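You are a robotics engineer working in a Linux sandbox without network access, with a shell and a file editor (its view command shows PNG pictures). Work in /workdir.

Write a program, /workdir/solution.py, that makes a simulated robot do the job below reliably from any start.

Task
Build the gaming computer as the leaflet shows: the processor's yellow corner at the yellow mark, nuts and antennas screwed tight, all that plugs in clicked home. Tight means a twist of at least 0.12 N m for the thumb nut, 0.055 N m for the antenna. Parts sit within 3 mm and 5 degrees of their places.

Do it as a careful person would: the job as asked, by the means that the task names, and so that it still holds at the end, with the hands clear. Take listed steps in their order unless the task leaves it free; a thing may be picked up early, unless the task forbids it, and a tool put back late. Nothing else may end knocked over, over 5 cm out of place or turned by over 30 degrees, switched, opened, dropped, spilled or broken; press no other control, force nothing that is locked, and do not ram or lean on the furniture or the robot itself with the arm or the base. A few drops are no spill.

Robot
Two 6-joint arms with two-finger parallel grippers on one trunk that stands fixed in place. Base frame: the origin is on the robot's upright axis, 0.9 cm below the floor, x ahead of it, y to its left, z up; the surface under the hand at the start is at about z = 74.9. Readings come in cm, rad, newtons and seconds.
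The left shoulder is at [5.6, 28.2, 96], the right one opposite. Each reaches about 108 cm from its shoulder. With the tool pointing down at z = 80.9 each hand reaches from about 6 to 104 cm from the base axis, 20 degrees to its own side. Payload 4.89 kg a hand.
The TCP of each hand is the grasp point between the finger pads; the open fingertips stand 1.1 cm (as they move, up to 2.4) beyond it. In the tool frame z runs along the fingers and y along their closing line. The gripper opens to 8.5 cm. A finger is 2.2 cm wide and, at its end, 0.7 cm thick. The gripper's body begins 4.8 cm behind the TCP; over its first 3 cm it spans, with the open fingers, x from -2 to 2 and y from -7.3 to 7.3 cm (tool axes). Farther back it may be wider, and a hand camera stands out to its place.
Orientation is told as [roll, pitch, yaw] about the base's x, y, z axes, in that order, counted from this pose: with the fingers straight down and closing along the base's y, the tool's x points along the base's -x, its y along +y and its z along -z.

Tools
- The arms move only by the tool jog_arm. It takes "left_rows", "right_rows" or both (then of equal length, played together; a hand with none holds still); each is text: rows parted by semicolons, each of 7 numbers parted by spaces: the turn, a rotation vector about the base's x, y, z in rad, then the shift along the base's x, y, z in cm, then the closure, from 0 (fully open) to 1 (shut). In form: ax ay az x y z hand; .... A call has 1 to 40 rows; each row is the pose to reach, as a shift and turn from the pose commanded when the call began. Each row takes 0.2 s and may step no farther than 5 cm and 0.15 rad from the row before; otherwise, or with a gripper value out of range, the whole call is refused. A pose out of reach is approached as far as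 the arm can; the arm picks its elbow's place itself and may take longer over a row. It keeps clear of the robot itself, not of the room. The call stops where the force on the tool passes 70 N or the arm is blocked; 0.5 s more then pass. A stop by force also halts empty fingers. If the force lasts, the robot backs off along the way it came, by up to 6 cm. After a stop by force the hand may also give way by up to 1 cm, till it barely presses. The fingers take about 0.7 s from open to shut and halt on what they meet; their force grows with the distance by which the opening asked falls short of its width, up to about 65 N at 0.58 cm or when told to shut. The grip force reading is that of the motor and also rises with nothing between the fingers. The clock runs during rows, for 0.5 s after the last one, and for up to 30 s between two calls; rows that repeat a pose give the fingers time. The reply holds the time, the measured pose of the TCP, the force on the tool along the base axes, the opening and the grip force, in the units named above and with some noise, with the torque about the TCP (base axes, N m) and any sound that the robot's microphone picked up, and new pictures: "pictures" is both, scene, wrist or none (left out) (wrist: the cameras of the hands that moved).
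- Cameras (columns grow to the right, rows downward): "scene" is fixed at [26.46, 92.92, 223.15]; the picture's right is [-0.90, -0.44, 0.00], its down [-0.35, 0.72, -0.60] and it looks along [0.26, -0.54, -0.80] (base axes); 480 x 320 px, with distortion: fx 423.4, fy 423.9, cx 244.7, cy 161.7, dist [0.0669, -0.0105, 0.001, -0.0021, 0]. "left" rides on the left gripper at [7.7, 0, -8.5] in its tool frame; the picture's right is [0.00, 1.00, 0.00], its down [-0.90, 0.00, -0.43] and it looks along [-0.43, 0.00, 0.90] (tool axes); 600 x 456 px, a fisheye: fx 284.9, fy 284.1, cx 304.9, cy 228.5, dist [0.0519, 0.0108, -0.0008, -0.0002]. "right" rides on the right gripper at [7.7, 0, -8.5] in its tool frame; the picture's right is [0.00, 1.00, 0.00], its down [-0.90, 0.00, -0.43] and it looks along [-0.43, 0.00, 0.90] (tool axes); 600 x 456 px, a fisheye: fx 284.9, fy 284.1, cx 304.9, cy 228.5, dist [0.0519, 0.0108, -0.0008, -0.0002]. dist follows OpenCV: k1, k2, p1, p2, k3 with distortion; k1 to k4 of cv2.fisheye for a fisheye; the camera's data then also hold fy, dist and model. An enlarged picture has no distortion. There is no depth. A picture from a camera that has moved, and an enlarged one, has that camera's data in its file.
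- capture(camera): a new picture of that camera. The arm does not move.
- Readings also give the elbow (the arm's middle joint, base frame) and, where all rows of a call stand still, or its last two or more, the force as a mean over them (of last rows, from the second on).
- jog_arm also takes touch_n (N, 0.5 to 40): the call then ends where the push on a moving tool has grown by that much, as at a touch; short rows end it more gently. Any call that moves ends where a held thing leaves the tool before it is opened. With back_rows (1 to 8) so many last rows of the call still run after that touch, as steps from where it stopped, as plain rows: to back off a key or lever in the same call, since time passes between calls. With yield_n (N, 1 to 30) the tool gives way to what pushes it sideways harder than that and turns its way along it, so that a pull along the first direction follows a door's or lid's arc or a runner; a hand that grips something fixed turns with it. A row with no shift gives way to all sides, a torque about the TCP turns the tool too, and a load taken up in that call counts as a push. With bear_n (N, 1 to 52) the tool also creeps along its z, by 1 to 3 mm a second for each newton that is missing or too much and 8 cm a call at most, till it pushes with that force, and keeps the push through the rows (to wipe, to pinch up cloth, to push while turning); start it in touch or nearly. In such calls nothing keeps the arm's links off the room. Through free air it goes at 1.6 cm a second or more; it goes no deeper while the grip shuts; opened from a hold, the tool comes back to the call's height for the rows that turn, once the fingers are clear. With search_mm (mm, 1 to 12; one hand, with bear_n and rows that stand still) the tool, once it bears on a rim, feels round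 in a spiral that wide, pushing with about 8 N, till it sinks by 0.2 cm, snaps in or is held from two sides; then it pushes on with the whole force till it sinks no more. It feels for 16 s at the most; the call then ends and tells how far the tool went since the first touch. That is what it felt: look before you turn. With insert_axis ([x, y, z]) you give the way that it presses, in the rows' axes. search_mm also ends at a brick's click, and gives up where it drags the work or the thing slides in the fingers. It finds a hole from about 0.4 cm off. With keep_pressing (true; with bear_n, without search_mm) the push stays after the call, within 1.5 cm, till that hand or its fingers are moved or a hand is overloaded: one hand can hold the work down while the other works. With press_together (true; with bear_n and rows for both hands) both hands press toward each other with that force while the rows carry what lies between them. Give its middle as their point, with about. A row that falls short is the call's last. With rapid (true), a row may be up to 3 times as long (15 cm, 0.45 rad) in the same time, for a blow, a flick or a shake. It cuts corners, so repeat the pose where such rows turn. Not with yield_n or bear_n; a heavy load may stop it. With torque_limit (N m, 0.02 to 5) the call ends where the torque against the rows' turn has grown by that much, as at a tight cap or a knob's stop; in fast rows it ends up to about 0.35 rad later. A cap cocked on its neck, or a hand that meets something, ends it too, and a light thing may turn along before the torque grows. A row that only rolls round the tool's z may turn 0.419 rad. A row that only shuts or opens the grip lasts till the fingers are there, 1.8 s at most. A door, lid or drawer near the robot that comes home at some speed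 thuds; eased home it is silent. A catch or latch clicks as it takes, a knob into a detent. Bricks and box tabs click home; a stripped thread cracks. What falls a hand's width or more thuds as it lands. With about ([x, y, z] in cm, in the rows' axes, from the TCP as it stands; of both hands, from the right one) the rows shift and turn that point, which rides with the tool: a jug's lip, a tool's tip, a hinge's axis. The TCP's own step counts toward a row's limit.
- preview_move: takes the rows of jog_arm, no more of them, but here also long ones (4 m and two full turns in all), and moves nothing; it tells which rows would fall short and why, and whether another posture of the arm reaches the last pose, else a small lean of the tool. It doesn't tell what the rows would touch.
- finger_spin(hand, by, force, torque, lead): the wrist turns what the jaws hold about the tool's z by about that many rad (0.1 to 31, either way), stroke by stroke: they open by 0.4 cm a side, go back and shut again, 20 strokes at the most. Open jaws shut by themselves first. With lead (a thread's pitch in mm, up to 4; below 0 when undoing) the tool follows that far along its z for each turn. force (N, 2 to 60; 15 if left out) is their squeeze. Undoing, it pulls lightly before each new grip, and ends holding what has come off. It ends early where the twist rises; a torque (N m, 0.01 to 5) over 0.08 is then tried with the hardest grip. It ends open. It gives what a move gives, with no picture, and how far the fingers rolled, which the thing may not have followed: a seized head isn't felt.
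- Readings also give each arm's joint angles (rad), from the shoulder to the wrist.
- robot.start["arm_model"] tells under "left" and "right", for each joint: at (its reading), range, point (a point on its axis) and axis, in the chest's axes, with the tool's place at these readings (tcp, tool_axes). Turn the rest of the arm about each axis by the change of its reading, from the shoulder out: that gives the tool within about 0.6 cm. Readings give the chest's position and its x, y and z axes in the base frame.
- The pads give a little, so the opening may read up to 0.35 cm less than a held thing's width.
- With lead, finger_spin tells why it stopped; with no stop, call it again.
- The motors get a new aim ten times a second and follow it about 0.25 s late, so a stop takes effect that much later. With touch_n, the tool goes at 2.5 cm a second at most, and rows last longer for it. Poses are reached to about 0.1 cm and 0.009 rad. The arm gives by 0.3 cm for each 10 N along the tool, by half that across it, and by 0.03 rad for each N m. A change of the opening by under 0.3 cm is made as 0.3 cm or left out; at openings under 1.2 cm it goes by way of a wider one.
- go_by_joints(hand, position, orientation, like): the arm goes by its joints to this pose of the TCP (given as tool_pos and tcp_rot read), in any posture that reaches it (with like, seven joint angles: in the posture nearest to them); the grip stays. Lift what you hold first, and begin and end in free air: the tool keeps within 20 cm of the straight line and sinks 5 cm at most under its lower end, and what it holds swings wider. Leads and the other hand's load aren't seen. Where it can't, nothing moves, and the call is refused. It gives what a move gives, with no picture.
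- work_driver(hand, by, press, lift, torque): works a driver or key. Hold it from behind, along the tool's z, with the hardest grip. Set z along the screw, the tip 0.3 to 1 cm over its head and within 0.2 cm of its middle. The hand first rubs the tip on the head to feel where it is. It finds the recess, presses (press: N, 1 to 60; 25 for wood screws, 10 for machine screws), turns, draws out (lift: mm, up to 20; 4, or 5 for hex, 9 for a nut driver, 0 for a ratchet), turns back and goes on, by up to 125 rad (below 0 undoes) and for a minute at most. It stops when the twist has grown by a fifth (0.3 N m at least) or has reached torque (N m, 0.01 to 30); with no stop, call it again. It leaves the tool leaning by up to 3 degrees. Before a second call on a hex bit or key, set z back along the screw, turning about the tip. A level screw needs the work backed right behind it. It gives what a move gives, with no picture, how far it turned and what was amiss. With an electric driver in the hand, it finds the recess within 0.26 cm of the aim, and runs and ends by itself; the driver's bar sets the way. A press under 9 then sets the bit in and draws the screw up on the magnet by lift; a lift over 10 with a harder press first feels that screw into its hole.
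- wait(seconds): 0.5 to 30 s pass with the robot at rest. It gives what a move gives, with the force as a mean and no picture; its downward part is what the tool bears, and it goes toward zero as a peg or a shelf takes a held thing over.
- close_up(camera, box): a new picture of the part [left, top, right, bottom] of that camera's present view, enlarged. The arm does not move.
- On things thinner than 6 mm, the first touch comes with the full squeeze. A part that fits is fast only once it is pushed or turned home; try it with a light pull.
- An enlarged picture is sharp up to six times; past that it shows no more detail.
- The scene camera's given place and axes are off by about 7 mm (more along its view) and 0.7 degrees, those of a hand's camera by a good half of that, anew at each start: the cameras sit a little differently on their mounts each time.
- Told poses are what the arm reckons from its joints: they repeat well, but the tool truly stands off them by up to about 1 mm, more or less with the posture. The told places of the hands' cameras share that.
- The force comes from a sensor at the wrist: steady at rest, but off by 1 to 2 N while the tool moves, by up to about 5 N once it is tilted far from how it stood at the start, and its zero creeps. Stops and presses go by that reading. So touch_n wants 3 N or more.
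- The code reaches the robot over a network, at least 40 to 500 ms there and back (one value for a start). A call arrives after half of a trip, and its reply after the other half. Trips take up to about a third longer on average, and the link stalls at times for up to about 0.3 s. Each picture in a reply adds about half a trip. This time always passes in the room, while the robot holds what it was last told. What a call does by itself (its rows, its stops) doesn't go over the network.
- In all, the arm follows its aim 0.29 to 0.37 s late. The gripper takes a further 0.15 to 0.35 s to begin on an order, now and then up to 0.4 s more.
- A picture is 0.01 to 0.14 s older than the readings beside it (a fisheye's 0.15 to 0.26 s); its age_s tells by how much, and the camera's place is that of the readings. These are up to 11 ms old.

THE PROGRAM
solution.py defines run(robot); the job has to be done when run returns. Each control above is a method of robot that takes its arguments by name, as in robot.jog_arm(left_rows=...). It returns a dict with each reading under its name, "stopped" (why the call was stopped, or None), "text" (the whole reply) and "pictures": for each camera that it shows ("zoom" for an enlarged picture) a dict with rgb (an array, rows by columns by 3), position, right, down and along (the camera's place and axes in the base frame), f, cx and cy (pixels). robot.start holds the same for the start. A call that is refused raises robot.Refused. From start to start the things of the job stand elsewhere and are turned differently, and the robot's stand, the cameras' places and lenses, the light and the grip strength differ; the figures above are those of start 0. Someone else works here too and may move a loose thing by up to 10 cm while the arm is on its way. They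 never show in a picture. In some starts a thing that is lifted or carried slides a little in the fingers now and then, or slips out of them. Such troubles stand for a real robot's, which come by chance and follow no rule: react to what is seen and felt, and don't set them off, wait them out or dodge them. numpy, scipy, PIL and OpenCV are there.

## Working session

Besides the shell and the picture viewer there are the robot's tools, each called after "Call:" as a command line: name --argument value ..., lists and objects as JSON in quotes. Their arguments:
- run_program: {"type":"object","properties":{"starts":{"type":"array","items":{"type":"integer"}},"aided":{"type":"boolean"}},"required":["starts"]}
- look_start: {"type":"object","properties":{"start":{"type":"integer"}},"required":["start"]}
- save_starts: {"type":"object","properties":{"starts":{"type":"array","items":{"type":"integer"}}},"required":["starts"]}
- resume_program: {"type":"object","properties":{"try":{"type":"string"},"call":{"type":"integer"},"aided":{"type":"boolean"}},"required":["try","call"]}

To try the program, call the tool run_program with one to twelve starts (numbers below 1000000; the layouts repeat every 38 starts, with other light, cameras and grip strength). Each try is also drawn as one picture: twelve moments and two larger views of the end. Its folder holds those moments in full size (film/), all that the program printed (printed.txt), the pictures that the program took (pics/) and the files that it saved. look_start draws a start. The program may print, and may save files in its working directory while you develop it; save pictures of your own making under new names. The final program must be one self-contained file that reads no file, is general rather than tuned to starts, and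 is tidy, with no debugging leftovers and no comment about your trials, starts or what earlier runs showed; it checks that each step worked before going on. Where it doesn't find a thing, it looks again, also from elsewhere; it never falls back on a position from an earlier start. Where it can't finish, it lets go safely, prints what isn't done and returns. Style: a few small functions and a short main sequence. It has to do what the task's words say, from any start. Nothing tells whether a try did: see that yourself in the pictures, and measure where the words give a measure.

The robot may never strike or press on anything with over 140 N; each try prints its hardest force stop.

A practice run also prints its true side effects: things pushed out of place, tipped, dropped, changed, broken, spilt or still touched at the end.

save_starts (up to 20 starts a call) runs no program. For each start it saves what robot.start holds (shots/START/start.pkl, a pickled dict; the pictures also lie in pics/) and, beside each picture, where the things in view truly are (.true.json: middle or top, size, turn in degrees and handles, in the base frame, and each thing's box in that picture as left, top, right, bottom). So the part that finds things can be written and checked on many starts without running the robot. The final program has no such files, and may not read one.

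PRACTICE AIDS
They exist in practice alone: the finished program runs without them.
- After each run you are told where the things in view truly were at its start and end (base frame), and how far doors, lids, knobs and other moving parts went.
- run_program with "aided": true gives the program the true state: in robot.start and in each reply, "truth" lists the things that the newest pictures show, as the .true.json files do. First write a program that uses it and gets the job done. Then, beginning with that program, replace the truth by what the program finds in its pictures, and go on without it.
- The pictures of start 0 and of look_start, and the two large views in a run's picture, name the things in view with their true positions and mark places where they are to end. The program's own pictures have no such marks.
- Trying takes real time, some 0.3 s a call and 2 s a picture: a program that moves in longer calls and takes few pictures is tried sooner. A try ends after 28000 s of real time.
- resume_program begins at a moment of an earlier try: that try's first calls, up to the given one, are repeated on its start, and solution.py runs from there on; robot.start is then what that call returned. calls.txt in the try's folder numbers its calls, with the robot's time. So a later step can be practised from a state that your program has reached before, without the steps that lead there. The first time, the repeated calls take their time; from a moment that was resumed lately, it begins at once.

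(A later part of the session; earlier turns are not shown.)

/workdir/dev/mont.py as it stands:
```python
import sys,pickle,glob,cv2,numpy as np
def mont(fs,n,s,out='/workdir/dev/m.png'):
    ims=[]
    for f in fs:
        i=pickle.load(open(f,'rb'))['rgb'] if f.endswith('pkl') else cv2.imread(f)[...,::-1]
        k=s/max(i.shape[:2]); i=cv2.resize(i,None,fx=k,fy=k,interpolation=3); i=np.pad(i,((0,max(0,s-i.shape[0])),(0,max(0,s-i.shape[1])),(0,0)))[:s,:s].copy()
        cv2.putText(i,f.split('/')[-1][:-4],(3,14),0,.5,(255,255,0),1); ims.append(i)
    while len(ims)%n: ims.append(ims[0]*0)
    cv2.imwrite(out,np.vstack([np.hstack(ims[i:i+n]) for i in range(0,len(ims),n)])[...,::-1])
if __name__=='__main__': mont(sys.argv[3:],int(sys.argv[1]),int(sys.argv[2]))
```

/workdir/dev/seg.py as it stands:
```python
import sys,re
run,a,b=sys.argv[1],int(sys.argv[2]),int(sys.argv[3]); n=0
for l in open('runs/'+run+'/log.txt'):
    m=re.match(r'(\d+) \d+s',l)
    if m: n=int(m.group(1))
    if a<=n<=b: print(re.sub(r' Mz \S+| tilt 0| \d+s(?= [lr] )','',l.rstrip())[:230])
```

Call:
run_program --starts '[6,10,17,23,42,50,57,60,45,62]' --aided true

```text
start 6: the program ran to its end; ended at 2518 s after 641 calls; force stops 0; side effects: pc2 teal drive on the floor; picture: runs/024_start6/film.png
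truly, at the start (base frame, cm): computer frame middle [87.7, 15.9, 75.6], turned -155.0 degrees; processor middle [72.6, 50.5, 74.8], turned -80.0 degrees; cooler middle [78.3, 40.5, 75.5], turned -80.0 degrees; thumb nut middle [77.6, 53.2, 75.9], turned -80.0 degrees; cooler fan middle [89.4, 45.5, 74.5], turned -80.0 degrees; antenna middle [89.7, 55.3, 77.9], turned -80.0 degrees; thumb nut middle [78.3, 49.1, 75.9], turned -80.0 degrees; cooler fan middle [90.5, 39.2, 74.5], turned -80.0 degrees; antenna middle [90.4, 51.1, 77.9], turned -80.0 degrees; small heat sink middle [84.0, 52.2, 74.5], turned -80.0 degrees; memory stick middle [88.4, -10.3, 75.7], turned -74.0 degrees; memory stick middle [89.4, -13.9, 75.7], turned -74.0 degrees; power module middle [86.9, -26.0, 75.5], turned -74.0 degrees; sound card middle [90.4, -25.1, 76.2], turned -74.0 degrees; graphics card middle [106.8, -7.6, 75.2], turned -77.0 degrees; purple drive middle [93.9, -23.6, 78.5], turned -74.0 degrees
truly, at the end (base frame, cm): computer frame middle [87.8, 15.9, 75.6], turned -155.0 degrees; processor middle [95.9, 15.9, 75.9], turned -156.0 degrees; cooler middle [78.3, 40.5, 75.5], turned -80.0 degrees; thumb nut middle [77.6, 53.2, 75.9], turned -80.0 degrees; cooler fan middle [89.4, 45.5, 74.5], turned -80.0 degrees; antenna middle [89.7, 55.3, 77.9], turned -80.0 degrees; thumb nut middle [78.3, 49.1, 75.9], turned -80.0 degrees; cooler fan middle [90.5, 39.2, 74.5], turned -80.0 degrees; antenna middle [90.4, 51.1, 77.9], turned -80.0 degrees; small heat sink middle [93.2, 23.5, 76.2], turned 25.0 degrees; memory stick middle [81.5, -15.9, 75.7], turned -73.0 degrees; memory stick middle [82.6, -19.5, 75.7], turned -73.0 degrees; power module middle [80.5, -31.6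, 75.5], turned -73.0 degrees; sound card middle [82.2, 22.3, 77.7], turned -155.0 degrees; graphics card middle [117.3, -24.1, 74.6], turned -23.0 degrees; purple drive middle [87.3, -29.0, 78.5], turned -73.0 degrees
Trying the processor again: it slipped out of the fingers
Trying the heat sink again: it slipped out of the fingers
Trying the sound card again: it slipped out of the fingers
Trying the sound card again: the right arm has no free way
Trying the sound card again: the left arm has no free way
Trying the sound card again: the sound card is not where it was
Trying the sound card again: the right arm has no free way
Trying the graphics card again: no way to move it was found
Trying the graphics card again: no way to move it was found
Trying the graphics card again: no way to move it was found
Trying the graphics card again: no way to move it was found
Trying the graphics card again: no way to move it was found
Trying the graphics card again: no way to move it was found
Trying the graphics card again: too many looks
Trying the teal drive again: it slipped out of the fingers
Trying the teal drive again: too many looks
The computer is built, but a tray is not back in its place.

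start 10: the program ran to its end; ended at 2554 s after 601 calls; force stops 0; side effects: none; picture: runs/024_start10/film.png
truly, at the start (base frame, cm): computer frame middle [77.0, 5.5, 77.4], turned -74.0 degrees; processor middle [61.7, 43.4, 76.5], turned -79.0 degrees; cooler middle [68.2, 32.7, 77.2], turned -79.0 degrees; thumb nut middle [67.1, 46.6, 77.7], turned -79.0 degrees; cooler fan middle [80.2, 38.5, 76.2], turned -79.0 degrees; antenna middle [80.2, 49.1, 79.9], turned -79.0 degrees; thumb nut middle [68.0, 42.1, 77.7], turned -79.0 degrees; cooler fan middle [81.5, 31.6, 76.2], turned -79.0 degrees; antenna middle [81.1, 44.6, 79.9], turned -79.0 degrees; small heat sink middle [74.1, 45.6, 76.2], turned -79.0 degrees; memory stick middle [79.4, -17.8, 77.5], turned -78.0 degrees; memory stick middle [80.3, -21.8, 77.5], turned -78.0 degrees; power module middle [76.6, -34.8, 77.2], turned -78.0 degrees; sound card middle [80.4, -34.0, 78.0], turned -78.0 degrees; graphics card middle [105.9, -23.1, 76.2], turned 98.0 degrees; purple drive middle [84.4, -32.7, 80.5], turned -78.0 degrees
truly, at the end (base frame, cm): computer frame middle [77.0, 5.5, 77.4], turned -74.0 degrees; processor middle [78.4, 14.2, 77.6], turned -74.0 degrees; cooler middle [68.2, 32.7, 77.2], turned -79.0 degrees; thumb nut middle [67.1, 46.6, 77.7], turned -79.0 degrees; cooler fan middle [80.2, 38.5, 76.2], turned -79.0 degrees; antenna middle [80.2, 49.1, 79.9], turned -79.0 degrees; thumb nut middle [68.0, 42.1, 77.7], turned -79.0 degrees; cooler fan middle [81.5, 31.6, 76.2], turned -79.0 degrees; antenna middle [81.1, 44.6, 79.9], turned -79.0 degrees; small heat sink middle [69.7, 12.5, 78.0], turned 105.0 degrees; memory stick middle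 [79.8, 5.4, 79.1], turned -74.0 degrees; memory stick middle [80.4, -22.4, 77.5], turned -78.0 degrees; power module middle [76.6, -34.8, 77.2], turned -78.0 degrees; sound card middle [80.5, -34.0, 78.0], turned -78.0 degrees; graphics card middle [112.0, -16.4, 76.2], turned 77.0 degrees; purple drive middle [84.4, -32.7, 80.5], turned -78.0 degrees
Trying the processor again: it slipped out of the fingers
Trying the heat sink again: it slipped out of the fingers
Trying the first memory stick again: it slipped out of the fingers
Trying the graphics card again: no way to move it was found
Trying the graphics card again: no way to move it was found
Trying the graphics card again: no way to move it was found
Trying the graphics card again: no way to move it was found
Trying the graphics card again: no way to move it was found
Trying the graphics card again: no way to move it was found
Trying the orange drive again: it slipped out of the fingers
Trying the orange drive again: too many looks
The computer is built, but a tray is not back in its place.

start 17: the program ran to its end; ended at 2555 s after 542 calls; force stops 0; side effects: none; picture: runs/024_start17/film.png
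truly, at the start (base frame, cm): computer frame middle [81.6, 6.9, 75.4], turned -158.0 degrees; processor middle [64.3, 39.9, 74.6], turned -77.0 degrees; cooler middle [70.7, 30.3, 75.3], turned -77.0 degrees; thumb nut middle [69.2, 42.9, 75.7], turned -77.0 degrees; cooler fan middle [81.4, 35.9, 74.3], turned -77.0 degrees; antenna middle [81.1, 45.7, 77.7], turned -77.0 degrees; thumb nut middle [70.2, 38.8, 75.7], turned -77.0 degrees; cooler fan middle [82.9, 29.7, 74.3], turned -77.0 degrees; antenna middle [82.0, 41.5, 77.7], turned -77.0 degrees; small heat sink middle [75.6, 42.3, 74.3], turned -77.0 degrees; memory stick middle [83.5, -21.2, 75.5], turned -73.0 degrees; memory stick middle [84.7, -24.8, 75.5], turned -73.0 degrees; power module middle [82.6, -37.0, 75.3], turned -73.0 degrees; sound card middle [86.0, -35.9, 76.0], turned -73.0 degrees; graphics card middle [108.5, -27.9, 74.4], turned 84.0 degrees; purple drive middle [89.4, -34.4, 78.3], turned -73.0 degrees
truly, at the end (base frame, cm): computer frame middle [81.6, 6.8, 75.4], turned -158.0 degrees; processor middle [89.7, 6.5, 75.7], turned -157.0 degrees; cooler middle [70.7, 30.2, 75.3], turned -77.0 degrees; thumb nut middle [69.2, 42.9, 75.7], turned -77.0 degrees; cooler fan middle [81.4, 35.9, 74.3], turned -77.0 degrees; antenna middle [81.1, 45.7, 77.7], turned -77.0 degrees; thumb nut middle [70.2, 38.8, 75.7], turned -77.0 degrees; cooler fan middle [82.9, 29.7, 74.3], turned -77.0 degrees; antenna middle [82.0, 41.5, 77.7], turned -77.0 degrees; small heat sink middle [87.2, 14.2, 76.0], turned -158.0 degrees; memory stick middle [83.5, -20.7, 75.6], turned -73.0 degrees; memory stick middle [85.3, -22.3, 74.7], turned -73.0 degrees; power module middle [82.6, -37.0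, 75.3], turned -73.0 degrees; sound card middle [86.0, -35.9, 76.0], turned -70.0 degrees; graphics card middle [108.5, -27.9, 74.4], turned 84.0 degrees; purple drive middle [86.3, -29.1, 75.5], turned -141.0 degrees
Trying the processor again: it slipped out of the fingers
Trying the heat sink again: it slipped out of the fingers
Trying the second memory stick again: it slipped out of the fingers
Trying the second memory stick again: too many looks
Trying the graphics card again: the fingers met something on the way to it
Trying the graphics card again: the fingers met something on the way to it
Trying the graphics card again: the fingers met something on the way to it
Trying the graphics card again: the fingers met something on the way to it
Trying the graphics card again: the fingers met something on the way to it
Trying the graphics card again: the fingers met something on the way to it
Trying the graphics card again: the fingers met something on the way to it
Trying the graphics card again: the fingers met something on the way to it
Trying the graphics card again: the fingers met something on the way to it
Trying the graphics card again: the fingers met something on the way to it
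Trying the graphics card again: the fingers met something on the way to it
Trying the graphics card again: the fingers met something on the way to it
Trying the graphics card again: the fingers met something on the way to it
Trying the graphics card again: the fingers met something on the way to it
Trying the purple drive again: it slipped out of the fingers
Trying the purple drive again: no way to move it was found
Trying the purple drive again: no way to move it was found
Trying the purple drive again: no way to move it was found
Trying the purple drive again: no way to move it was found
Trying the purple drive again: no way to move it was found
Trying the purple drive again: too many looks
The computer is built.

start 23: the program ran to its end; ended at 1165 s after 378 calls; force stops 0; side effects: none; picture: runs/024_start23/film.png
truly, at the start (base frame, cm): computer frame middle [78.5, 2.5, 77.2], turned 90.0 degrees; processor middle [67.1, 41.9, 76.3], turned -87.0 degrees; cooler middle [71.7, 31.0, 77.0], turned -87.0 degrees; thumb nut middle [72.6, 44.1, 77.5], turned -87.0 degrees; cooler fan middle [83.6, 34.7, 76.1], turned -87.0 degrees; antenna middle [85.1, 44.6, 79.5], turned -87.0 degrees; thumb nut middle [72.8, 39.8, 77.5], turned -87.0 degrees; cooler fan middle [83.9, 28.2, 76.1], turned -87.0 degrees; antenna middle [85.3, 40.3, 79.5], turned -87.0 degrees; small heat sink middle [79.0, 42.2, 76.1], turned -87.0 degrees; memory stick middle [82.2, -20.1, 77.3], turned -79.0 degrees; memory stick middle [82.9, -23.9, 77.3], turned -79.0 degrees; power module middle [79.4, -36.1, 77.0], turned -79.0 degrees; sound card middle [83.0, -35.4, 77.8], turned -79.0 degrees; graphics card middle [103.0, -17.9, 76.1], turned 113.0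 degrees; purple drive middle [86.7, -34.1, 80.2], turned -79.0 degrees
truly, at the end (base frame, cm): computer frame middle [78.4, 2.5, 77.2], turned 90.0 degrees; processor middle [75.0, -5.0, 77.4], turned 90.0 degrees; cooler middle [75.0, -5.0, 79.3], turned 90.0 degrees; thumb nut middle [72.6, 44.1, 77.5], turned -87.0 degrees; cooler fan middle [83.7, 34.7, 76.1], turned -87.0 degrees; antenna middle [85.1, 44.6, 79.5], turned -87.0 degrees; thumb nut middle [72.8, 39.8, 77.5], turned -87.0 degrees; cooler fan middle [72.4, -5.1, 81.5], turned -180.0 degrees; antenna middle [85.3, 40.3, 79.5], turned -87.0 degrees; small heat sink middle [79.0, 42.2, 76.1], turned -87.0 degrees; memory stick middle [82.1, -20.1, 77.3], turned -79.0 degrees; memory stick middle [82.9, -23.9, 77.3], turned -79.0 degrees; power module middle [84.0, 4.6, 78.5], turned -90.0 degrees; sound card middle [83.0, -35.4, 77.8], turned -79.0 degrees; graphics card middle [87.0, -5.5, 80.2], turned 90.0 degrees; purple drive middle [79.8, 13.7, 81.5], turned -90.0 degrees
Trying the processor again: it slipped out of the fingers
Trying the processor again: it slipped out of the fingers
Trying the first fan again: it slipped out of the fingers
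Trying the power module again: it slipped out of the fingers
Trying the purple drive again: it slipped out of the fingers
The computer is built.

start 42: the program ran to its end; ended at 2236 s after 649 calls; force stops 0; side effects: none; picture: runs/024_start42/film.png
truly, at the start (base frame, cm): computer frame middle [80.8, 4.0, 75.6], turned 5.0 degrees; processor middle [69.7, 40.4, 74.8], turned -86.0 degrees; cooler middle [74.5, 29.8, 75.5], turned -86.0 degrees; thumb nut middle [75.1, 42.7, 75.9], turned -86.0 degrees; cooler fan middle [86.1, 33.7, 74.5], turned -86.0 degrees; antenna middle [87.4, 43.5, 77.9], turned -86.0 degrees; thumb nut middle [75.3, 38.4, 75.9], turned -86.0 degrees; cooler fan middle [86.6, 27.3, 74.5], turned -86.0 degrees; antenna middle [87.7, 39.3, 77.9], turned -86.0 degrees; small heat sink middle [81.4, 41.0, 74.5], turned -86.0 degrees; memory stick middle [86.1, -17.8, 75.7], turned -90.0 degrees; memory stick middle [86.2, -21.6, 75.7], turned -90.0 degrees; power module middle [80.5, -32.7, 75.5], turned -90.0 degrees; sound card middle [84.1, -32.7, 76.2], turned -90.0 degrees; graphics card middle [107.9, -30.7, 74.5], turned 80.0 degrees; purple drive middle [87.9, -32.2, 78.5], turned -90.0 degrees
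truly, at the end (base frame, cm): computer frame middle [80.8, 4.0, 75.6], turned 5.0 degrees; processor middle [73.1, 6.8, 75.8], turned 5.0 degrees; cooler middle [73.0, 6.7, 77.7], turned 6.0 degrees; thumb nut middle [75.1, 42.7, 75.9], turned -86.0 degrees; cooler fan middle [86.1, 33.7, 74.5], turned -86.0 degrees; antenna middle [87.4, 43.5, 77.9], turned -86.0 degrees; thumb nut middle [75.3, 38.4, 75.9], turned -86.0 degrees; cooler fan middle [72.7, 9.3, 79.8], turned -174.0 degrees; antenna middle [87.7, 39.3, 77.9], turned -86.0 degrees; small heat sink middle [81.4, 41.0, 74.5], turned -86.0 degrees; memory stick middle [81.3, 6.6, 77.2], turned 5.0 degrees; memory stick middle [87.9, -21.1, 75.7], turned -88.0 degrees; power module middle [82.6, -32.5, 75.5], turned -88.0 degrees; sound card middle [86.2, -32.3, 76.2], turned -88.0 degrees; graphics card middle [116.2, -18.4, 74.5], turned 39.0 degrees; purple drive middle [90.0, -31.7, 78.5], turned -88.0 degrees
Trying the processor again: it slipped out of the fingers
Trying the processor again: it slipped out of the fingers
Trying the processor again: it has slid in the fingers
Trying the first fan again: it slipped out of the fingers
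Trying the first memory stick again: it slipped out of the fingers
Trying the graphics card again: the fingers met something on the way to it
Trying the graphics card again: the fingers met something on the way to it
Trying the graphics card again: the fingers met something on the way to it
Trying the graphics card again: no way to move it was found
Trying the graphics card again: no way to move it was found
Trying the graphics card again: no way to move it was found
Trying the graphics card again: no way to move it was found
Trying the graphics card again: no way to move it was found
Trying the graphics card again: no way to move it was found
Trying the orange drive again: it slipped out of the fingers
Trying the orange drive again: it does not go into its seat
Trying the orange drive again: it has slid in the fingers
The computer is built.

start 50: the program ran to its end; ended at 1181 s after 404 calls; force stops 0; side effects: none; picture: runs/024_start50/film.png
truly, at the start (base frame, cm): computer frame middle [83.0, 5.9, 77.0], turned 23.0 degrees; processor middle [65.8, 45.4, 76.1], turned -85.0 degrees; cooler middle [71.4, 33.9, 76.8], turned -85.0 degrees; thumb nut middle [71.7, 48.1, 77.3], turned -85.0 degrees; cooler fan middle [84.1, 38.5, 75.8], turned -85.0 degrees; antenna middle [85.2, 49.4, 79.5], turned -85.0 degrees; thumb nut middle [72.1, 43.4, 77.3], turned -85.0 degrees; cooler fan middle [84.8, 31.4, 75.8], turned -85.0 degrees; antenna middle [85.7, 44.7, 79.5], turned -85.0 degrees; small heat sink middle [78.7, 46.4, 75.8], turned -85.0 degrees; memory stick middle [82.2, -14.8, 77.1], turned -80.0 degrees; memory stick middle [83.0, -18.9, 77.1], turned -80.0 degrees; power module middle [78.9, -32.1, 76.8], turned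 -80.0 degrees; sound card middle [82.9, -31.4, 77.7], turned -80.0 degrees; graphics card middle [106.9, -19.8, 76.6], turned 13.0 degrees; purple drive middle [86.9, -30.1, 80.2], turned -80.0 degrees
truly, at the end (base frame, cm): computer frame middle [82.9, 5.9, 77.0], turned 23.0 degrees; processor middle [74.0, 6.3, 77.2], turned 23.0 degrees; cooler middle [73.9, 6.2, 79.3], turned 24.0 degrees; thumb nut middle [71.7, 48.1, 77.3], turned -85.0 degrees; cooler fan middle [84.2, 38.5, 75.8], turned -85.0 degrees; antenna middle [85.2, 49.4, 79.5], turned -85.0 degrees; thumb nut middle [69.1, 4.2, 80.4], turned -153.0 degrees; cooler fan middle [84.8, 31.4, 75.8], turned -85.0 degrees; antenna middle [65.0, 8.0, 82.9], turned 99.0 degrees; small heat sink middle [78.7, 46.4, 75.8], turned -85.0 degrees; memory stick middle [82.2, -14.8, 77.1], turned -80.0 degrees; memory stick middle [83.0, -18.9, 77.1], turned -80.0 degrees; power module middle [87.4, 1.2, 78.5], turned -157.0 degrees; sound card middle [82.9, -31.4, 77.7], turned -80.0 degrees; graphics card middle [78.5, -6.0, 80.2], turned 23.0 degrees; purple drive middle [86.9, -30.1, 80.2], turned -80.0 degrees
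Trying the processor again: it slipped out of the fingers
Trying the first thumb nut again: it slipped out of the fingers
Trying the power module again: it slipped out of the fingers
Trying the first antenna again: it slipped out of the fingers
The computer is built.

start 57: the program ran to its end; ended at 1023 s after 370 calls; force stops 0; side effects: none; picture: runs/024_start57/film.png
truly, at the start (base frame, cm): computer frame middle [82.1, 9.8, 76.4], turned 24.0 degrees; processor middle [68.9, 46.1, 75.6], turned -87.0 degrees; cooler middle [73.5, 35.7, 76.2], turned -87.0 degrees; thumb nut middle [74.2, 48.3, 76.7], turned -87.0 degrees; cooler fan middle [85.0, 39.4, 75.3], turned -87.0 degrees; antenna middle [86.3, 49.1, 78.7], turned -87.0 degrees; thumb nut middle [74.4, 44.1, 76.7], turned -87.0 degrees; cooler fan middle [85.4, 33.1, 75.3], turned -87.0 degrees; antenna middle [86.5, 44.9, 78.7], turned -87.0 degrees; small heat sink middle [80.4, 46.6, 75.3], turned -87.0 degrees; memory stick middle [81.8, -11.7, 76.5], turned -82.0 degrees; memory stick middle [82.4, -15.4, 76.5], turned -82.0 degrees; power module middle [78.4, -27.0, 76.2], turned -82.0 degrees; sound card middle [81.9, -26.5, 77.0], turned -82.0 degrees; graphics card middle [104.7, -20.0, 75.3], turned 87.0 degrees; purple drive middle [85.5, -25.5, 79.3], turned -82.0 degrees
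truly, at the end (base frame, cm): computer frame middle [82.1, 9.8, 76.4], turned 24.0 degrees; processor middle [74.0, 9.9, 76.6], turned 24.0 degrees; cooler middle [74.1, 9.9, 78.5], turned 24.0 degrees; thumb nut middle [74.2, 48.3, 76.7], turned -87.0 degrees; cooler fan middle [85.0, 39.4, 75.3], turned -87.0 degrees; antenna middle [86.3, 49.1, 78.7], turned -87.0 degrees; thumb nut middle [74.4, 44.1, 76.7], turned -87.0 degrees; cooler fan middle [73.0, 12.2, 80.5], turned 24.0 degrees; antenna middle [86.6, 44.9, 78.7], turned -87.0 degrees; small heat sink middle [80.4, 46.6, 75.3], turned -87.0 degrees; memory stick middle [81.8, -11.7, 76.5], turned -82.0 degrees; memory stick middle [84.1, 13.4, 77.9], turned 24.0 degrees; power module middle [78.4, -27.0, 76.2], turned -82.0 degrees; sound card middle [81.9, -26.5, 77.0], turned -82.0 degrees; graphics card middle [78.4, -0.9, 79.3], turned 24.0 degrees; purple drive middle [85.5, -25.5, 79.3], turned -82.0 degrees
Trying the processor again: it slipped out of the fingers
Trying the first fan again: it slipped out of the fingers
Trying the second memory stick again: it slipped out of the fingers
Trying the second memory stick again: it does not go into its seat
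Trying the second memory stick again: it has slid in the fingers
Trying the teal drive again: it slipped out of the fingers
Trying the teal drive again: it lies the other way round
The computer is built.

start 60: the program ran to its end; ended at 1506 s after 396 calls; force stops 0; side effects: none; picture: runs/024_start60/film.png
truly, at the start (base frame, cm): computer frame middle [76.6, 8.9, 77.0], turned -70.0 degrees; processor middle [63.3, 44.8, 76.1], turned -76.0 degrees; cooler middle [70.0, 35.0, 76.8], turned -76.0 degrees; thumb nut middle [68.3, 48.0, 77.2], turned -76.0 degrees; cooler fan middle [80.9, 41.0, 75.8], turned -76.0 degrees; antenna middle [80.4, 51.0, 79.3], turned -76.0 degrees; thumb nut middle [69.3, 43.8, 77.2], turned -76.0 degrees; cooler fan middle [82.5, 34.7, 75.8], turned -76.0 degrees; antenna middle [81.4, 46.8, 79.3], turned -76.0 degrees; small heat sink middle [74.8, 47.4, 75.8], turned -76.0 degrees; memory stick middle [81.2, -15.7, 77.0], turned -64.0 degrees; memory stick middle [82.8, -19.2, 77.0], turned -64.0 degrees; power module middle [82.6, -31.8, 76.8], turned -64.0 degrees; sound card middle [85.8, -30.2, 77.6], turned -64.0 degrees; graphics card middle [104.8, -11.7, 75.9], turned -49.0 degrees; purple drive middle [89.1, -28.1, 79.9], turned -64.0 degrees
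truly, at the end (base frame, cm): computer frame middle [76.6, 8.9, 77.0], turned -70.0 degrees; processor middle [77.3, 17.1, 77.2], turned -70.0 degrees; cooler middle [70.0, 35.1, 76.8], turned -76.0 degrees; thumb nut middle [68.3, 48.0, 77.2], turned -76.0 degrees; cooler fan middle [80.9, 41.0, 75.8], turned -76.0 degrees; antenna middle [80.4, 51.0, 79.3], turned -76.0 degrees; thumb nut middle [69.3, 43.8, 77.2], turned -76.0 degrees; cooler fan middle [82.5, 34.7, 75.8], turned -76.0 degrees; antenna middle [81.4, 46.8, 79.3], turned -76.0 degrees; small heat sink middle [69.3, 14.9, 77.6], turned -70.0 degrees; memory stick middle [81.2, -15.7, 77.0], turned -64.0 degrees; memory stick middle [80.2, 6.5, 78.5], turned -70.0 degrees; power module middle [82.6, -31.8, 76.8], turned -64.0 degrees; sound card middle [85.8, -30.2, 77.6], turned -64.0 degrees; graphics card middle [65.8, 13.5, 79.9], turned -70.0 degrees; purple drive middle [89.1, -28.1, 79.9], turned -64.0 degrees
Trying the processor again: it slipped out of the fingers
Trying the heat sink again: it slipped out of the fingers
Trying the second memory stick again: it slipped out of the fingers
Trying the teal drive again: it slipped out of the fingers
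Trying the teal drive again: the right arm has no free way
Trying the teal drive again: the right arm has no free way
The computer is built.

start 45: the program ran to its end; ended at 1146 s after 322 calls; force stops 0; side effects: none; picture: runs/024_start45/film.png
truly, at the start (base frame, cm): computer frame middle [74.7, 20.0, 75.5], turned 134.0 degrees; processor middle [62.0, 59.8, 74.6], turned -86.0 degrees; cooler middle [67.0, 48.6, 75.3], turned -86.0 degrees; thumb nut middle [67.7, 62.2, 75.8], turned -86.0 degrees; cooler fan middle [79.3, 52.7, 74.3], turned -86.0 degrees; antenna middle [80.7, 63.0, 77.9], turned -86.0 degrees; thumb nut middle [68.0, 57.7, 75.8], turned -86.0 degrees; cooler fan middle [79.7, 45.9, 74.3], turned -86.0 degrees; antenna middle [80.9, 58.5, 77.9], turned -86.0 degrees; small heat sink middle [74.3, 60.4, 74.3], turned -86.0 degrees; memory stick middle [77.2, -2.8, 75.6], turned -80.0 degrees; memory stick middle [77.8, -6.8, 75.6], turned -80.0 degrees; power module middle [74.0, -19.4, 75.3], turned -80.0 degrees; sound card middle [77.7, -18.7, 76.1], turned -80.0 degrees; graphics card middle [101.7, -12.1, 74.3], turned -83.0 degrees; purple drive middle [81.6, -17.5, 78.6], turned -80.0 degrees
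truly, at the end (base frame, cm): computer frame middle [74.7, 20.0, 75.5], turned 134.0 degrees; processor middle [77.5, 11.9, 75.7], turned 134.0 degrees; cooler middle [67.0, 48.6, 75.3], turned -86.0 degrees; thumb nut middle [67.7, 62.2, 75.8], turned -86.0 degrees; cooler fan middle [79.3, 52.7, 74.3], turned -86.0 degrees; antenna middle [80.7, 63.0, 77.9], turned -86.0 degrees; thumb nut middle [68.0, 57.7, 75.8], turned -86.0 degrees; cooler fan middle [79.7, 45.9, 74.3], turned -86.0 degrees; antenna middle [80.9, 58.5, 77.9], turned -86.0 degrees; small heat sink middle [84.2, 17.3, 76.1], turned -46.0 degrees; memory stick middle [77.1, -2.3, 75.6], turned -80.0 degrees; memory stick middle [77.5, -4.2, 74.9], turned -80.0 degrees; power module middle [74.0, -19.3, 75.3], turned -80.0 degrees; sound card middle [77.7, -18.7, 76.1], turned -80.0 degrees; graphics card middle [86.9, 20.2, 78.6], turned 134.0 degrees; purple drive middle [81.6, -17.5, 78.6], turned -80.0 degrees
Trying the processor again: it slipped out of the fingers
Trying the heat sink again: it slipped out of the fingers
Trying the second memory stick again: it slipped out of the fingers
Trying the second memory stick again: too many looks
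Trying the orange drive again: it slipped out of the fingers
The computer is built.

start 62: the program ran to its end; ended at 1062 s after 333 calls; force stops 0; side effects: none; picture: runs/024_start62/film.png
truly, at the start (base frame, cm): computer frame middle [81.2, -8.6, 75.5], turned 76.0 degrees; processor middle [79.6, 32.2, 74.6], turned -105.0 degrees; cooler middle [80.8, 19.8, 75.4], turned -105.0 degrees; thumb nut middle [85.8, 32.6, 75.8], turned -105.0 degrees; cooler fan middle [93.9, 19.8, 74.3], turned -105.0 degrees; antenna middle [98.5, 29.2, 78.0], turned -105.0 degrees; thumb nut middle [84.6, 28.2, 75.8], turned -105.0 degrees; cooler fan middle [92.1, 13.2, 74.3], turned -105.0 degrees; antenna middle [97.3, 24.8, 78.0], turned -105.0 degrees; small heat sink middle [91.6, 28.8, 74.3], turned -105.0 degrees; memory stick middle [72.0, -29.1, 75.6], turned -102.0 degrees; memory stick middle [71.2, -33.1, 75.6], turned -102.0 degrees; power module middle [62.9, -43.4, 75.4], turned -102.0 degrees; sound card middle [66.6, -44.2, 76.2], turned -102.0 degrees; graphics card middle [87.4, -49.3, 75.1], turned -102.0 degrees; purple drive middle [70.7, -44.5, 78.6], turned -102.0 degrees
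truly, at the end (base frame, cm): computer frame middle [81.2, -8.5, 75.5], turned 76.0 degrees; processor middle [75.7, -15.2, 75.8], turned 75.0 degrees; cooler middle [80.8, 19.8, 75.4], turned -105.0 degrees; thumb nut middle [85.8, 32.6, 75.8], turned -105.0 degrees; cooler fan middle [93.9, 19.8, 74.3], turned -105.0 degrees; antenna middle [98.5, 29.2, 78.0], turned -105.0 degrees; thumb nut middle [84.6, 28.2, 75.8], turned -105.0 degrees; cooler fan middle [92.1, 13.2, 74.3], turned -105.0 degrees; antenna middle [69.1, -21.1, 81.2], turned -59.0 degrees; small heat sink middle [83.9, -18.1, 76.2], turned -104.0 degrees; memory stick middle [72.0, -29.1, 75.6], turned -102.0 degrees; memory stick middle [71.3, -32.5, 75.7], turned -102.0 degrees; power module middle [62.8, -43.4, 75.4], turned -102.0 degrees; sound card middle [90.3, -8.2, 77.7], turned 75.0 degrees; graphics card middle [87.8, -18.9, 78.6], turned 76.0 degrees; purple drive middle [70.7, -44.5, 78.6], turned -102.0 degrees
Trying the processor again: it slipped out of the fingers
Trying the heat sink again: it slipped out of the fingers
Trying the sound card again: it slipped out of the fingers
Trying the first antenna again: it slipped out of the fingers
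The computer is built.
```

```bash
cd /workdir; cat dev/x_drag.py; grep -l "def run" runs/*/solution.py | xargs grep -l "$(sed -n 3p dev/x_drag.py | cut -c1-40 | sed 's/[][*.]/./g')" | head; python dev/brief.py runs/024_start{6,10,17,42,23,50,57,60,45} | cut -c1-500 | grep "^card [0-9]*: S\|##"
```

```text
np.set_printoptions(precision=2,suppress=True)
def card(r):
    t=r['truth']; t=t['things'] if isinstance(t,dict) else t
    return [x for x in t if x['name']=='graphics card'][0]
def run(robot):
    b=Bench(robot); a=b.arms[1]; c=card(robot.start); P=np.array(c['centre']); top=c['foot_top_z'][1]
    yaw=np.radians(c['yaw']%180-90); print(P,c['yaw'])
    a.opening=5
    T=pose([P[0]-1.2,P[1]+1.5,top+1.5],yaw*Z)@pose(turn=-.6*Y)@DOWN@pose([1.1,0,-fingertip(5)])
    up=a.posture(T); up[2]+=18; up[1]-=2
    a.jog(a.path([a.posture(a.aim),up,a.posture(pose(2*Z)@T)])); print(a.spare(T))
    r=a.shift(-4*Z,step=.3,touch_n=4); print(r['stopped'],a.tool[2,3]-T[2,3],a.force)
    def show():
        c=card(a.jog([a.aim],pictures='wrist')); print('  card',np.array(c['centre'])-P,c['yaw'],'tool',a.tool[:3,3]-T[:3,3])
    try:
        r=a.line(pose([.3,-4,0])@a.aim,step=.5,bear_n=8,insert_axis=[0,0,-1]); print('bear',r['stopped'],a.force,[k for k in r if 'left' not in k and 'right' not in k])
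    except robot.Refused as e: print(e)
    show()
    r=a.shift(.6*Z); r=a.shift(-2*Z,step=.2,touch_n=4); a.shift(-.25*Z); print(a.force)
    r=a.line(about(a.aim[:3,3],np.array([1,-5,0,0,0,-.35]))@a.aim,step=.5); print('pos',r['stopped'],a.force); show()
    a.shift(3*Z-X)
runs/013_start13/solution.py
runs/013_start15/solution.py
runs/013_start19/solution.py
runs/013_start51/solution.py
## runs/024_start6
card 219: S S R-drag… S R-shove S S L-shove… S S R-shove…… S R-shove S… R-shove S S **it was found;… **too many looks; **566 GAVE UP;
## runs/024_start10
card 163: S S R-shove… S S R-drag… S S R-shove S S **it was found;… **523 GAVE UP;
## runs/024_start17
card 199: S S R-drag **way to it;… S S R-shove **way to it; S S R-drag… **way to it; S S **415 GAVE UP;
## runs/024_start42
card 240: S S R-shove… S R-drag S… R-drag **way to it; S S R-drag **way to it;… S S R-drag S R-shove S…… **it was found; S… S **it was found; S… **it was found; **563 GAVE UP;
## runs/024_start23
card 237: S S R-shove… S R-hand_ L-mount SNAP
## runs/024_start50
card 271: S S R-hand_ L-mount SNAP
## runs/024_start57
card 239: S S R-shove S S R-hand_ L-mount SNAP
## runs/024_start60
card 156: S S L-shove S S R-shove…… S S R-hand_ L-mount SNAP
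## runs/024_start45
card 201: S S R-shove S R-hand_ L-mount SNAP
```

```bash
cd /workdir; tail -n 20 runs/013_start*/printed.txt | cut -c1-250; for s in 6 10 17 42; do echo "## $s"; awk '/===== graphics/{p=1;next} /=====/{p=0} p' runs/024_start$s/log.txt | grep "plan\|TROUBLE\|touch\|sharpen" | sed 's/^sharpen[^[]*/sh /' | cut -c1-140 | uniq | head -28; done
```

```text
==> runs/013_start13/printed.txt <==
[100.5 -45.3  75.8] -98.0
12.590531652869458
stopped in row 11 (right hand): the force on the tool changed by as much as was asked; the commanded pose now lies on the row's line, as far along as the tool got -0.40540893494707575 [ 0.1 -1.5  3.7]
bear None [-1.2  4.   9. ] ['stopped', 'text', 'clock', 'chest position', 'chest axes', 'truth', 'pictures']
  card [ 0.8 -1.6  0. ] -97.0 tool [ 0.29 -3.78 -0.5 ]
[-1.4  0.3  6.4]
pos None [-0.4  0.1  5.6]
  card [ 3.  -5.9  0. ] -94.0 tool [ 1.28 -8.91 -0.62]

==> runs/013_start15/printed.txt <==
[102.2 -24.6  74.3] 96.0
9.002761457543599
stopped in row 12 (right hand): the force on the tool changed by as much as was asked; the commanded pose now lies on the row's line, as far along as the tool got -0.6154089349470695 [-0.8  2.8  1. ]
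bear None [-1.7  7.5  7.8] ['stopped', 'text', 'clock', 'chest position', 'chest axes', 'truth', 'pictures']
  card [ 0.4 -3.5  0. ] 95.0 tool [ 0.32 -3.74 -0.72]
[-1.1  6.   3.7]
pos None [-2.4  9.6  4.7]
  card [ 1.7 -8.8  0. ] 88.0 tool [ 1.24 -8.68 -0.7 ]

==> runs/013_start19/printed.txt <==
[104.7 -20.   75.3] 87.0
4.909374299893287
stopped in row 12 (right hand): the force on the tool changed by as much as was asked; the commanded pose now lies on the row's line, as far along as the tool got -0.6254089349470746 [1.5 1.6 1.5]
bear None [1.  7.3 8.7] ['stopped', 'text', 'clock', 'chest position', 'chest axes', 'truth', 'pictures']
  card [ 0.3 -3.7  0. ] 87.0 tool [ 0.26 -3.8  -0.69]
[1.5 6.  4.4]
pos None [0.3 4.  2.7]
  card [ 2.4 -9.   0. ] 89.0 tool [ 1.24 -8.96 -0.74]

==> runs/013_start51/printed.txt <==
[100.5 -45.3  75.8] -98.0
12.590531652869458
stopped in row 11 (right hand): the force on the tool changed by as much as was asked; the commanded pose now lies on the row's line, as far along as the tool got -0.24540893494707916 [ 0.1 -1.5  0.3]
bear None [0.4 2.2 8.3] ['stopped', 'text', 'clock', 'chest position', 'chest axes', 'truth', 'pictures']
  card [ 0.4 -3.5  0. ] -98.0 tool [ 0.3  -3.84 -0.34]
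[0.1 0.1 3.7]
pos None [ 0.5 -0.4  3.9]
  card [ 2.2 -9.   0. ] -102.0 tool [ 1.27 -8.94 -0.43]
## 6
sh [106.71 -7.59 75.55] up [.01 .97 .25] TRUE [.09 -.01 -.35] tilt 75
sh [106.78 -7.64 75.38] up [.01 .97 .25] TRUE [.02 .04 -.18] tilt 75
plan right drag 10.9 
234 715s r 9 touch_n=4 [82.97 -11.9 76.49] F [.8 -.3 .1] Mz .05 w 2.04 .0 
236 720s r 6 touch_n=15 [79.46 -14.74 76.51] F [1.5 1.9 -.3] Mz .57 w 1.41 88.4 
sh [107.16 -7.62 74.72] up [.01 1. -.01] TRUE [-.06 .02 -.12] tilt 90
sh [107.1 -7.58 74.73] up [0. 1. .01] TRUE [-0. -.02 -.13] tilt 90
plan right drag 10.9 
254 814s r 9 touch_n=4 [79.41 -14.92 76.51] F [.7 .5 -.3] Mz .03 w 2.04 .0 
256 818s r 6 touch_n=15 [75.96 -17.63 76.53] F [1.3 2. 2.3] Mz .55 w 1.41 88.3 
sh [107.11 -7.58 74.72] up [0. 1. .01] TRUE [-.01 -.02 -.12] tilt 90
plan right shove 25.0 
274 901s r 9 touch_n=4 [106.16 -17.48 77.18] F [.7 -.1 -1.5] Mz .07 w .0 70.9 
276 906s r 7 touch_n=15 [102.38 -12.44 77.23] F [.9 -.6 -1.3] Mz .08 w .0 71.2 
sh [106.42 -4.14 74.73] up [0. 1. -.01] TRUE [-.02 .04 -.13] tilt 90
sh [106.4 -4.17 74.72] up [0. 1. -0.] TRUE [0. .07 -.12] tilt 90
plan left shove 9.2 
293 1000s l 9 touch_n=4 [102.96 5.5 77.1] F [-.3 -1.5 -.1] Mz .1 w .0 70.7 
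295 1005s l 7 touch_n=15 [100.45 -.39 77.22] F [-1.3 0. 2.] Mz .07 w .0 71.2 
sh [106.02 -7.53 74.56] up [-.01 1. -0.] TRUE [-.12 -.07 .04] tilt 90
sh [105.88 -7.66 74.74] up [0. 1. 0.] TRUE [.02 .06 -.14] tilt 90
plan left shove 8.6 
312 1092s l 9 touch_n=4 [100.65 1.51 77.1] F [.1 -1.8 -.1] Mz .09 w .0 70.7 
314 1096s l 7 touch_n=15 [99.52 -4.75 77.13] F [1. -.8 1.4] Mz .01 w .0 71.3 
sh [106.02 -11.22 74.75] up [-0. 1. 0.] TRUE [-.02 .02 -.15] tilt 90
sh [105.98 -11.21 74.72] up [0. 1. 0.] TRUE [.02 .01 -.12] tilt 90
plan right shove 7.7 
330 1169s r 9 touch_n=4 [99.13 -4.37 77.18] F [.9 -.7 -1.1] Mz .08 w .0 68.9 
## 10
sh [105.79 -23.14 76.34] up [.01 1. -.01] TRUE [.11 .04 -.14] tilt 90
sh [105.89 -23.14 76.15] up [-0. 1. .01] TRUE [.01 .04 .05] tilt 90
plan right shove 6.0 
180 516s r 9 touch_n=4 [104.94 -32.84 78.68] F [-2. -1.1 .5] Mz .14 w .0 74.2 
182 520s r 7 touch_n=15 [101.75 -27.88 78.76] F [-1.2 -2.5 1.9] Mz .09 w .0 74.4 
sh [105.35 -19.48 76.23] up [0. 1. -.03] TRUE [.05 .08 -.03] tilt 90
sh [105.39 -19.47 76.18] up [0. 1. .02] TRUE [.01 .07 .02] tilt 90
plan right shove 8.8 
199 602s r 9 touch_n=4 [99.96 -12.09 78.65] F [-1.8 -.8 1.2] Mz .01 w .0 73.7 
201 606s r 7 touch_n=15 [104.15 -13.36 78.64] F [-1.9 .2 .8] Mz -.07 w .0 74.0 
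sh [107.32 -19.99 76.34] up [0. 1. -.03] TRUE [.08 .09 -.14] tilt 90
sh [107.33 -19.98 76.21] up [0. 1. -0.] TRUE [.07 .08 -.01] tilt 90
plan right shove 6.7 
217 668s r 9 touch_n=4 [103.08 -13.72 78.68] F [-2.3 .2 1.2] Mz -.16 w .0 73.8 
219 672s r 7 touch_n=15 [105.49 -14.75 78.71] F [-3.1 .7 3.1] Mz -.17 w .0 74.1 
sh [108.02 -20.24 76.16] up [-0. 1. .02] TRUE [-.02 .04 .04] tilt 90
sh [107.95 -20.27 76.19] up [.01 1. .02] TRUE [.05 .07 .01] tilt 90
plan right shove 6.6 
235 744s r 9 touch_n=4 [102.56 -28.78 78.71] F [-1.6 0. .3] Mz .05 w .0 71.4 
237 747s r 7 touch_n=15 [102.52 -26.14 78.8] F [-1.8 -2.1 2.4] Mz .06 w .0 72.0 
sh [108.33 -19.09 76.24] up [0. 1. -.01] TRUE [-.03 .09 -.04] tilt 90
sh [108.29 -19.1 76.19] up [-0. 1. .01] TRUE [.01 .1 .01] tilt 90
plan right shove 8.4 
253 832s r 9 touch_n=4 [102.37 -27.5 78.73] F [-1.1 .1 .2] Mz .01 w .0 47.7 
255 836s r 7 touch_n=15 [102.5 -24.84 78.69] F [-1.6 0. .4] Mz -.02 w .0 47.9 
sh [108.84 -18.13 76.19] up [0. 1. .01] TRUE [.06 .13 .01] tilt 90
plan right shove 9.2 
272 925s r 9 touch_n=4 [102.51 -26.22 78.72] F [-2.2 -.7 .5] Mz .07 w .0 56.7 
## 17
sh [108.39 -27.95 74.51] up [.01 1. -.03] TRUE [.11 .05 -.11] tilt 90
sh [108.47 -27.97 74.39] up [0. 1. .01] TRUE [.03 .07 .01] tilt 90
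plan right drag 10.8 
214 832s r 10 touch_n=4 [78.06 -22.86 79.58] F [.1 .5 2.3] Mz .0 w 2.13 .3 row 2 (right hand): touch 
TROUBLE 215 graphics card the fingers met something on the way to it
sh [108.43 -27.91 74.41] up [.01 1. -.02] TRUE [.07 .01 -.01] tilt 90
sh [108.49 -27.97 74.41] up [.01 1. 0.] TRUE [.01 .07 -.01] tilt 90
plan right drag 10.8 
229 924s r 9 touch_n=4 [77.97 -22.98 79.31] F [-.5 .4 1.8] Mz .02 w 2.04 .2 row 2 (right hand): touch 
TROUBLE 230 graphics card the fingers met something on the way to it
sh [108.39 -27.91 74.53] up [.01 1. -.03] TRUE [.11 .01 -.13] tilt 90
sh [108.43 -28. 74.45] up [.01 1. -.01] TRUE [.07 .1 -.05] tilt 90
plan right drag 10.8 
243 1012s r 10 touch_n=4 [78.11 -22.9 79.6] F [.4 .6 1.8] Mz -.01 w 2.13 .3 row 2 (right hand): touch 
TROUBLE 244 graphics card the fingers met something on the way to it
sh [108.45 -27.95 74.39] up [-0. 1. .02] TRUE [.05 .05 .01] tilt 90
sh [108.46 -27.93 74.44] up [0. 1. .01] TRUE [.04 .03 -.04] tilt 90
plan right drag 10.8 
257 1093s r 10 touch_n=4 [78.08 -22.82 79.55] F [-1.6 .6 2.8] Mz .03 w 2.13 .9 row 2 (right hand): touch 
TROUBLE 258 graphics card the fingers met something on the way to it
sh [108.44 -27.93 74.45] up [0. 1. -.02] TRUE [.06 .03 -.05] tilt 90
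sh [108.46 -27.98 74.42] up [-0. 1. .01] TRUE [.04 .08 -.02] tilt 90
plan right drag 10.8 
271 1175s r 9 touch_n=4 [77.99 -22.95 79.32] F [.1 .8 1.1] Mz .01 w 2.07 .2 row 2 (right hand): touch 
TROUBLE 272 graphics card the fingers met something on the way to it
sh [108.45 -27.9 74.43] up [.01 1. -.02] TRUE [.05 0. -.03] tilt 90
sh [108.48 -27.97 74.38] up [.01 1. .01] TRUE [.02 .07 .02] tilt 90
plan right drag 10.8 
## 42
sh [107.76 -30.74 74.68] up [.01 1. -.05] TRUE [.14 .04 -.18] tilt 90
sh [107.85 -30.75 74.56] up [-0. 1. .01] TRUE [.05 .05 -.06] tilt 90
plan right shove 6.0 
258 749s r 9 touch_n=4 [103.33 -23.84 77.11] F [-1.6 -.3 -2.4] Mz .06 w .0 62.5 
260 753s r 7 touch_n=15 [106.89 -25.71 77.14] F [-1.3 .9 0.] Mz .0 w .0 62.2 
sh [109.28 -31.99 74.56] up [.01 1. -.03] TRUE [.02 -.01 -.06] tilt 90
sh [109.31 -32.02 74.53] up [0. 1. .01] TRUE [-.01 .02 -.03] tilt 90
plan right shove 6.9 
277 824s r 9 touch_n=4 [104.28 -40.43 77.15] F [-2.4 .2 -.7] Mz -.04 w .0 59.0 
279 828s r 7 touch_n=15 [103.97 -36.3 77.21] F [-1.3 -.4 -1.1] Mz .0 w .0 59.4 
sh [110.02 -29.55 74.56] up [0. 1. -.01] TRUE [-.02 -.05 -.06] tilt 90
sh [110.02 -29.58 74.54] up [0. 1. .01] TRUE [-.02 -.02 -.04] tilt 90
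plan right shove 6.7 
296 900s r 9 touch_n=4 [104.19 -37.49 77.18] F [-2.3 -.3 -1.] Mz .0 w .0 57.3 
298 904s r 7 touch_n=15 [105.71 -32.62 77.18] F [-1.8 -.4 -1.8] Mz -.03 w .0 56.7 
sh [111.93 -26.12 74.52] up [.01 1. -.04] TRUE [-.03 .02 -.02] tilt 90
sh [111.86 -26.13 74.49] up [0. 1. .01] TRUE [.04 .03 .01] tilt 90
plan right shove 8.8 
314 977s r 9 touch_n=4 [105.39 -33.89 77.08] F [-1.3 .5 -.9] Mz -.09 w .0 60.8 
316 981s r 7 touch_n=15 [105.88 -29.7 77.17] F [-1.1 .3 -1.] Mz -.14 w .0 60.9 
sh [113.07 -23.78 74.64] up [-0. 1. -.03] TRUE [.03 -.02 -.14] tilt 90
sh [113.08 -23.74 74.54] up [-0. 1. .01] TRUE [.02 -.06 -.04] tilt 90
plan right shove 9.2 
333 1068s r 9 touch_n=4 [105.58 -29.92 77.03] F [-2.6 .3 -1.6] Mz .13 w .0 56.3 
335 1071s r 7 touch_n=15 [106.41 -27.46 77.09] F [-2.1 -.7 -1.1] Mz .16 w .0 56.8 
sh [113.72 -22.89 74.56] up [-0. 1. -.01] TRUE [.08 -.01 -.06] tilt 90
plan right drag 10.9 
351 1129s r 9 touch_n=4 [80.07 -17.93 76.48] F [-1.6 .2 -.6] Mz .01 w 2.12 .1 
```

```bash
cd /workdir; python dev/seg.py 024_start42 346 432 | grep -v "^miss\|^snap\|^offset\|^sharpen" | grep "watch\|touch\|TROUBLE\|plan" | cut -c1-170; python dev/mont.py 3 500 $(ls runs/024_start42/w*_tray.jpg | head -3)
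```

```text
plan right drag 10.9
watch right tray .31/.57 .31/.56 [-.11 -.02 0.] [0. 0. .1]
351 r 9 touch_n=4 [80.07 -17.93 76.48] F [-1.6 .2 -.6] w 2.12 .1
353 r 6 touch_n=15 [75.65 -18.56 76.48] F [1.1 .7 -1.1] w 1.4 77.7
plan right drag 10.1
watch right tray .28/.58 .28/.61 [-.01 .05 0.] [0. 0. .1]
371 r 9 touch_n=4 [95.51 -24.79 76.6] F [-2.5 .2 2.3] w 4.84 .1
373 r 6 touch_n=15 [94.47 -24.98 77.] F [-.9 -.2 -.8] w .0 60.6 row 3 (right hand): the held thing left the tool
plan right drag 10.7
watch right tray .37/.76 .37/.75 [.01 -.13 0.] [0. 0. -.3]
391 r 9 touch_n=4 [96.43 -26.37 76.64] F [-1.7 0. .3] w 4.84 .0 row 9 (right hand): touch
TROUBLE 392 graphics card the fingers met something on the way to it
plan right drag 10.7
watch right tray .38/.75 .38/.75 [-.03 -.01 0.] [0. 0. 0.]
405 r 9 touch_n=4 [96.4 -26.41 76.64] F [-1.4 .4 -.8] w 4.84 .0 row 9 (right hand): touch
TROUBLE 406 graphics card the fingers met something on the way to it
plan right drag 10.7
watch right tray .36/.73 .36/.72 [0. .03 0.] [0. 0. -0.]
419 r 9 touch_n=4 [96.32 -26.42 76.64] F [-1.6 .2 -.2] w 4.84 .0 row 9 (right hand): touch
TROUBLE 420 graphics card the fingers met something on the way to it
plan right drag 10.7
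watch right tray .27/.52 .27/.53 [-.18 -.01 0.] [0. 0. 0.]
```

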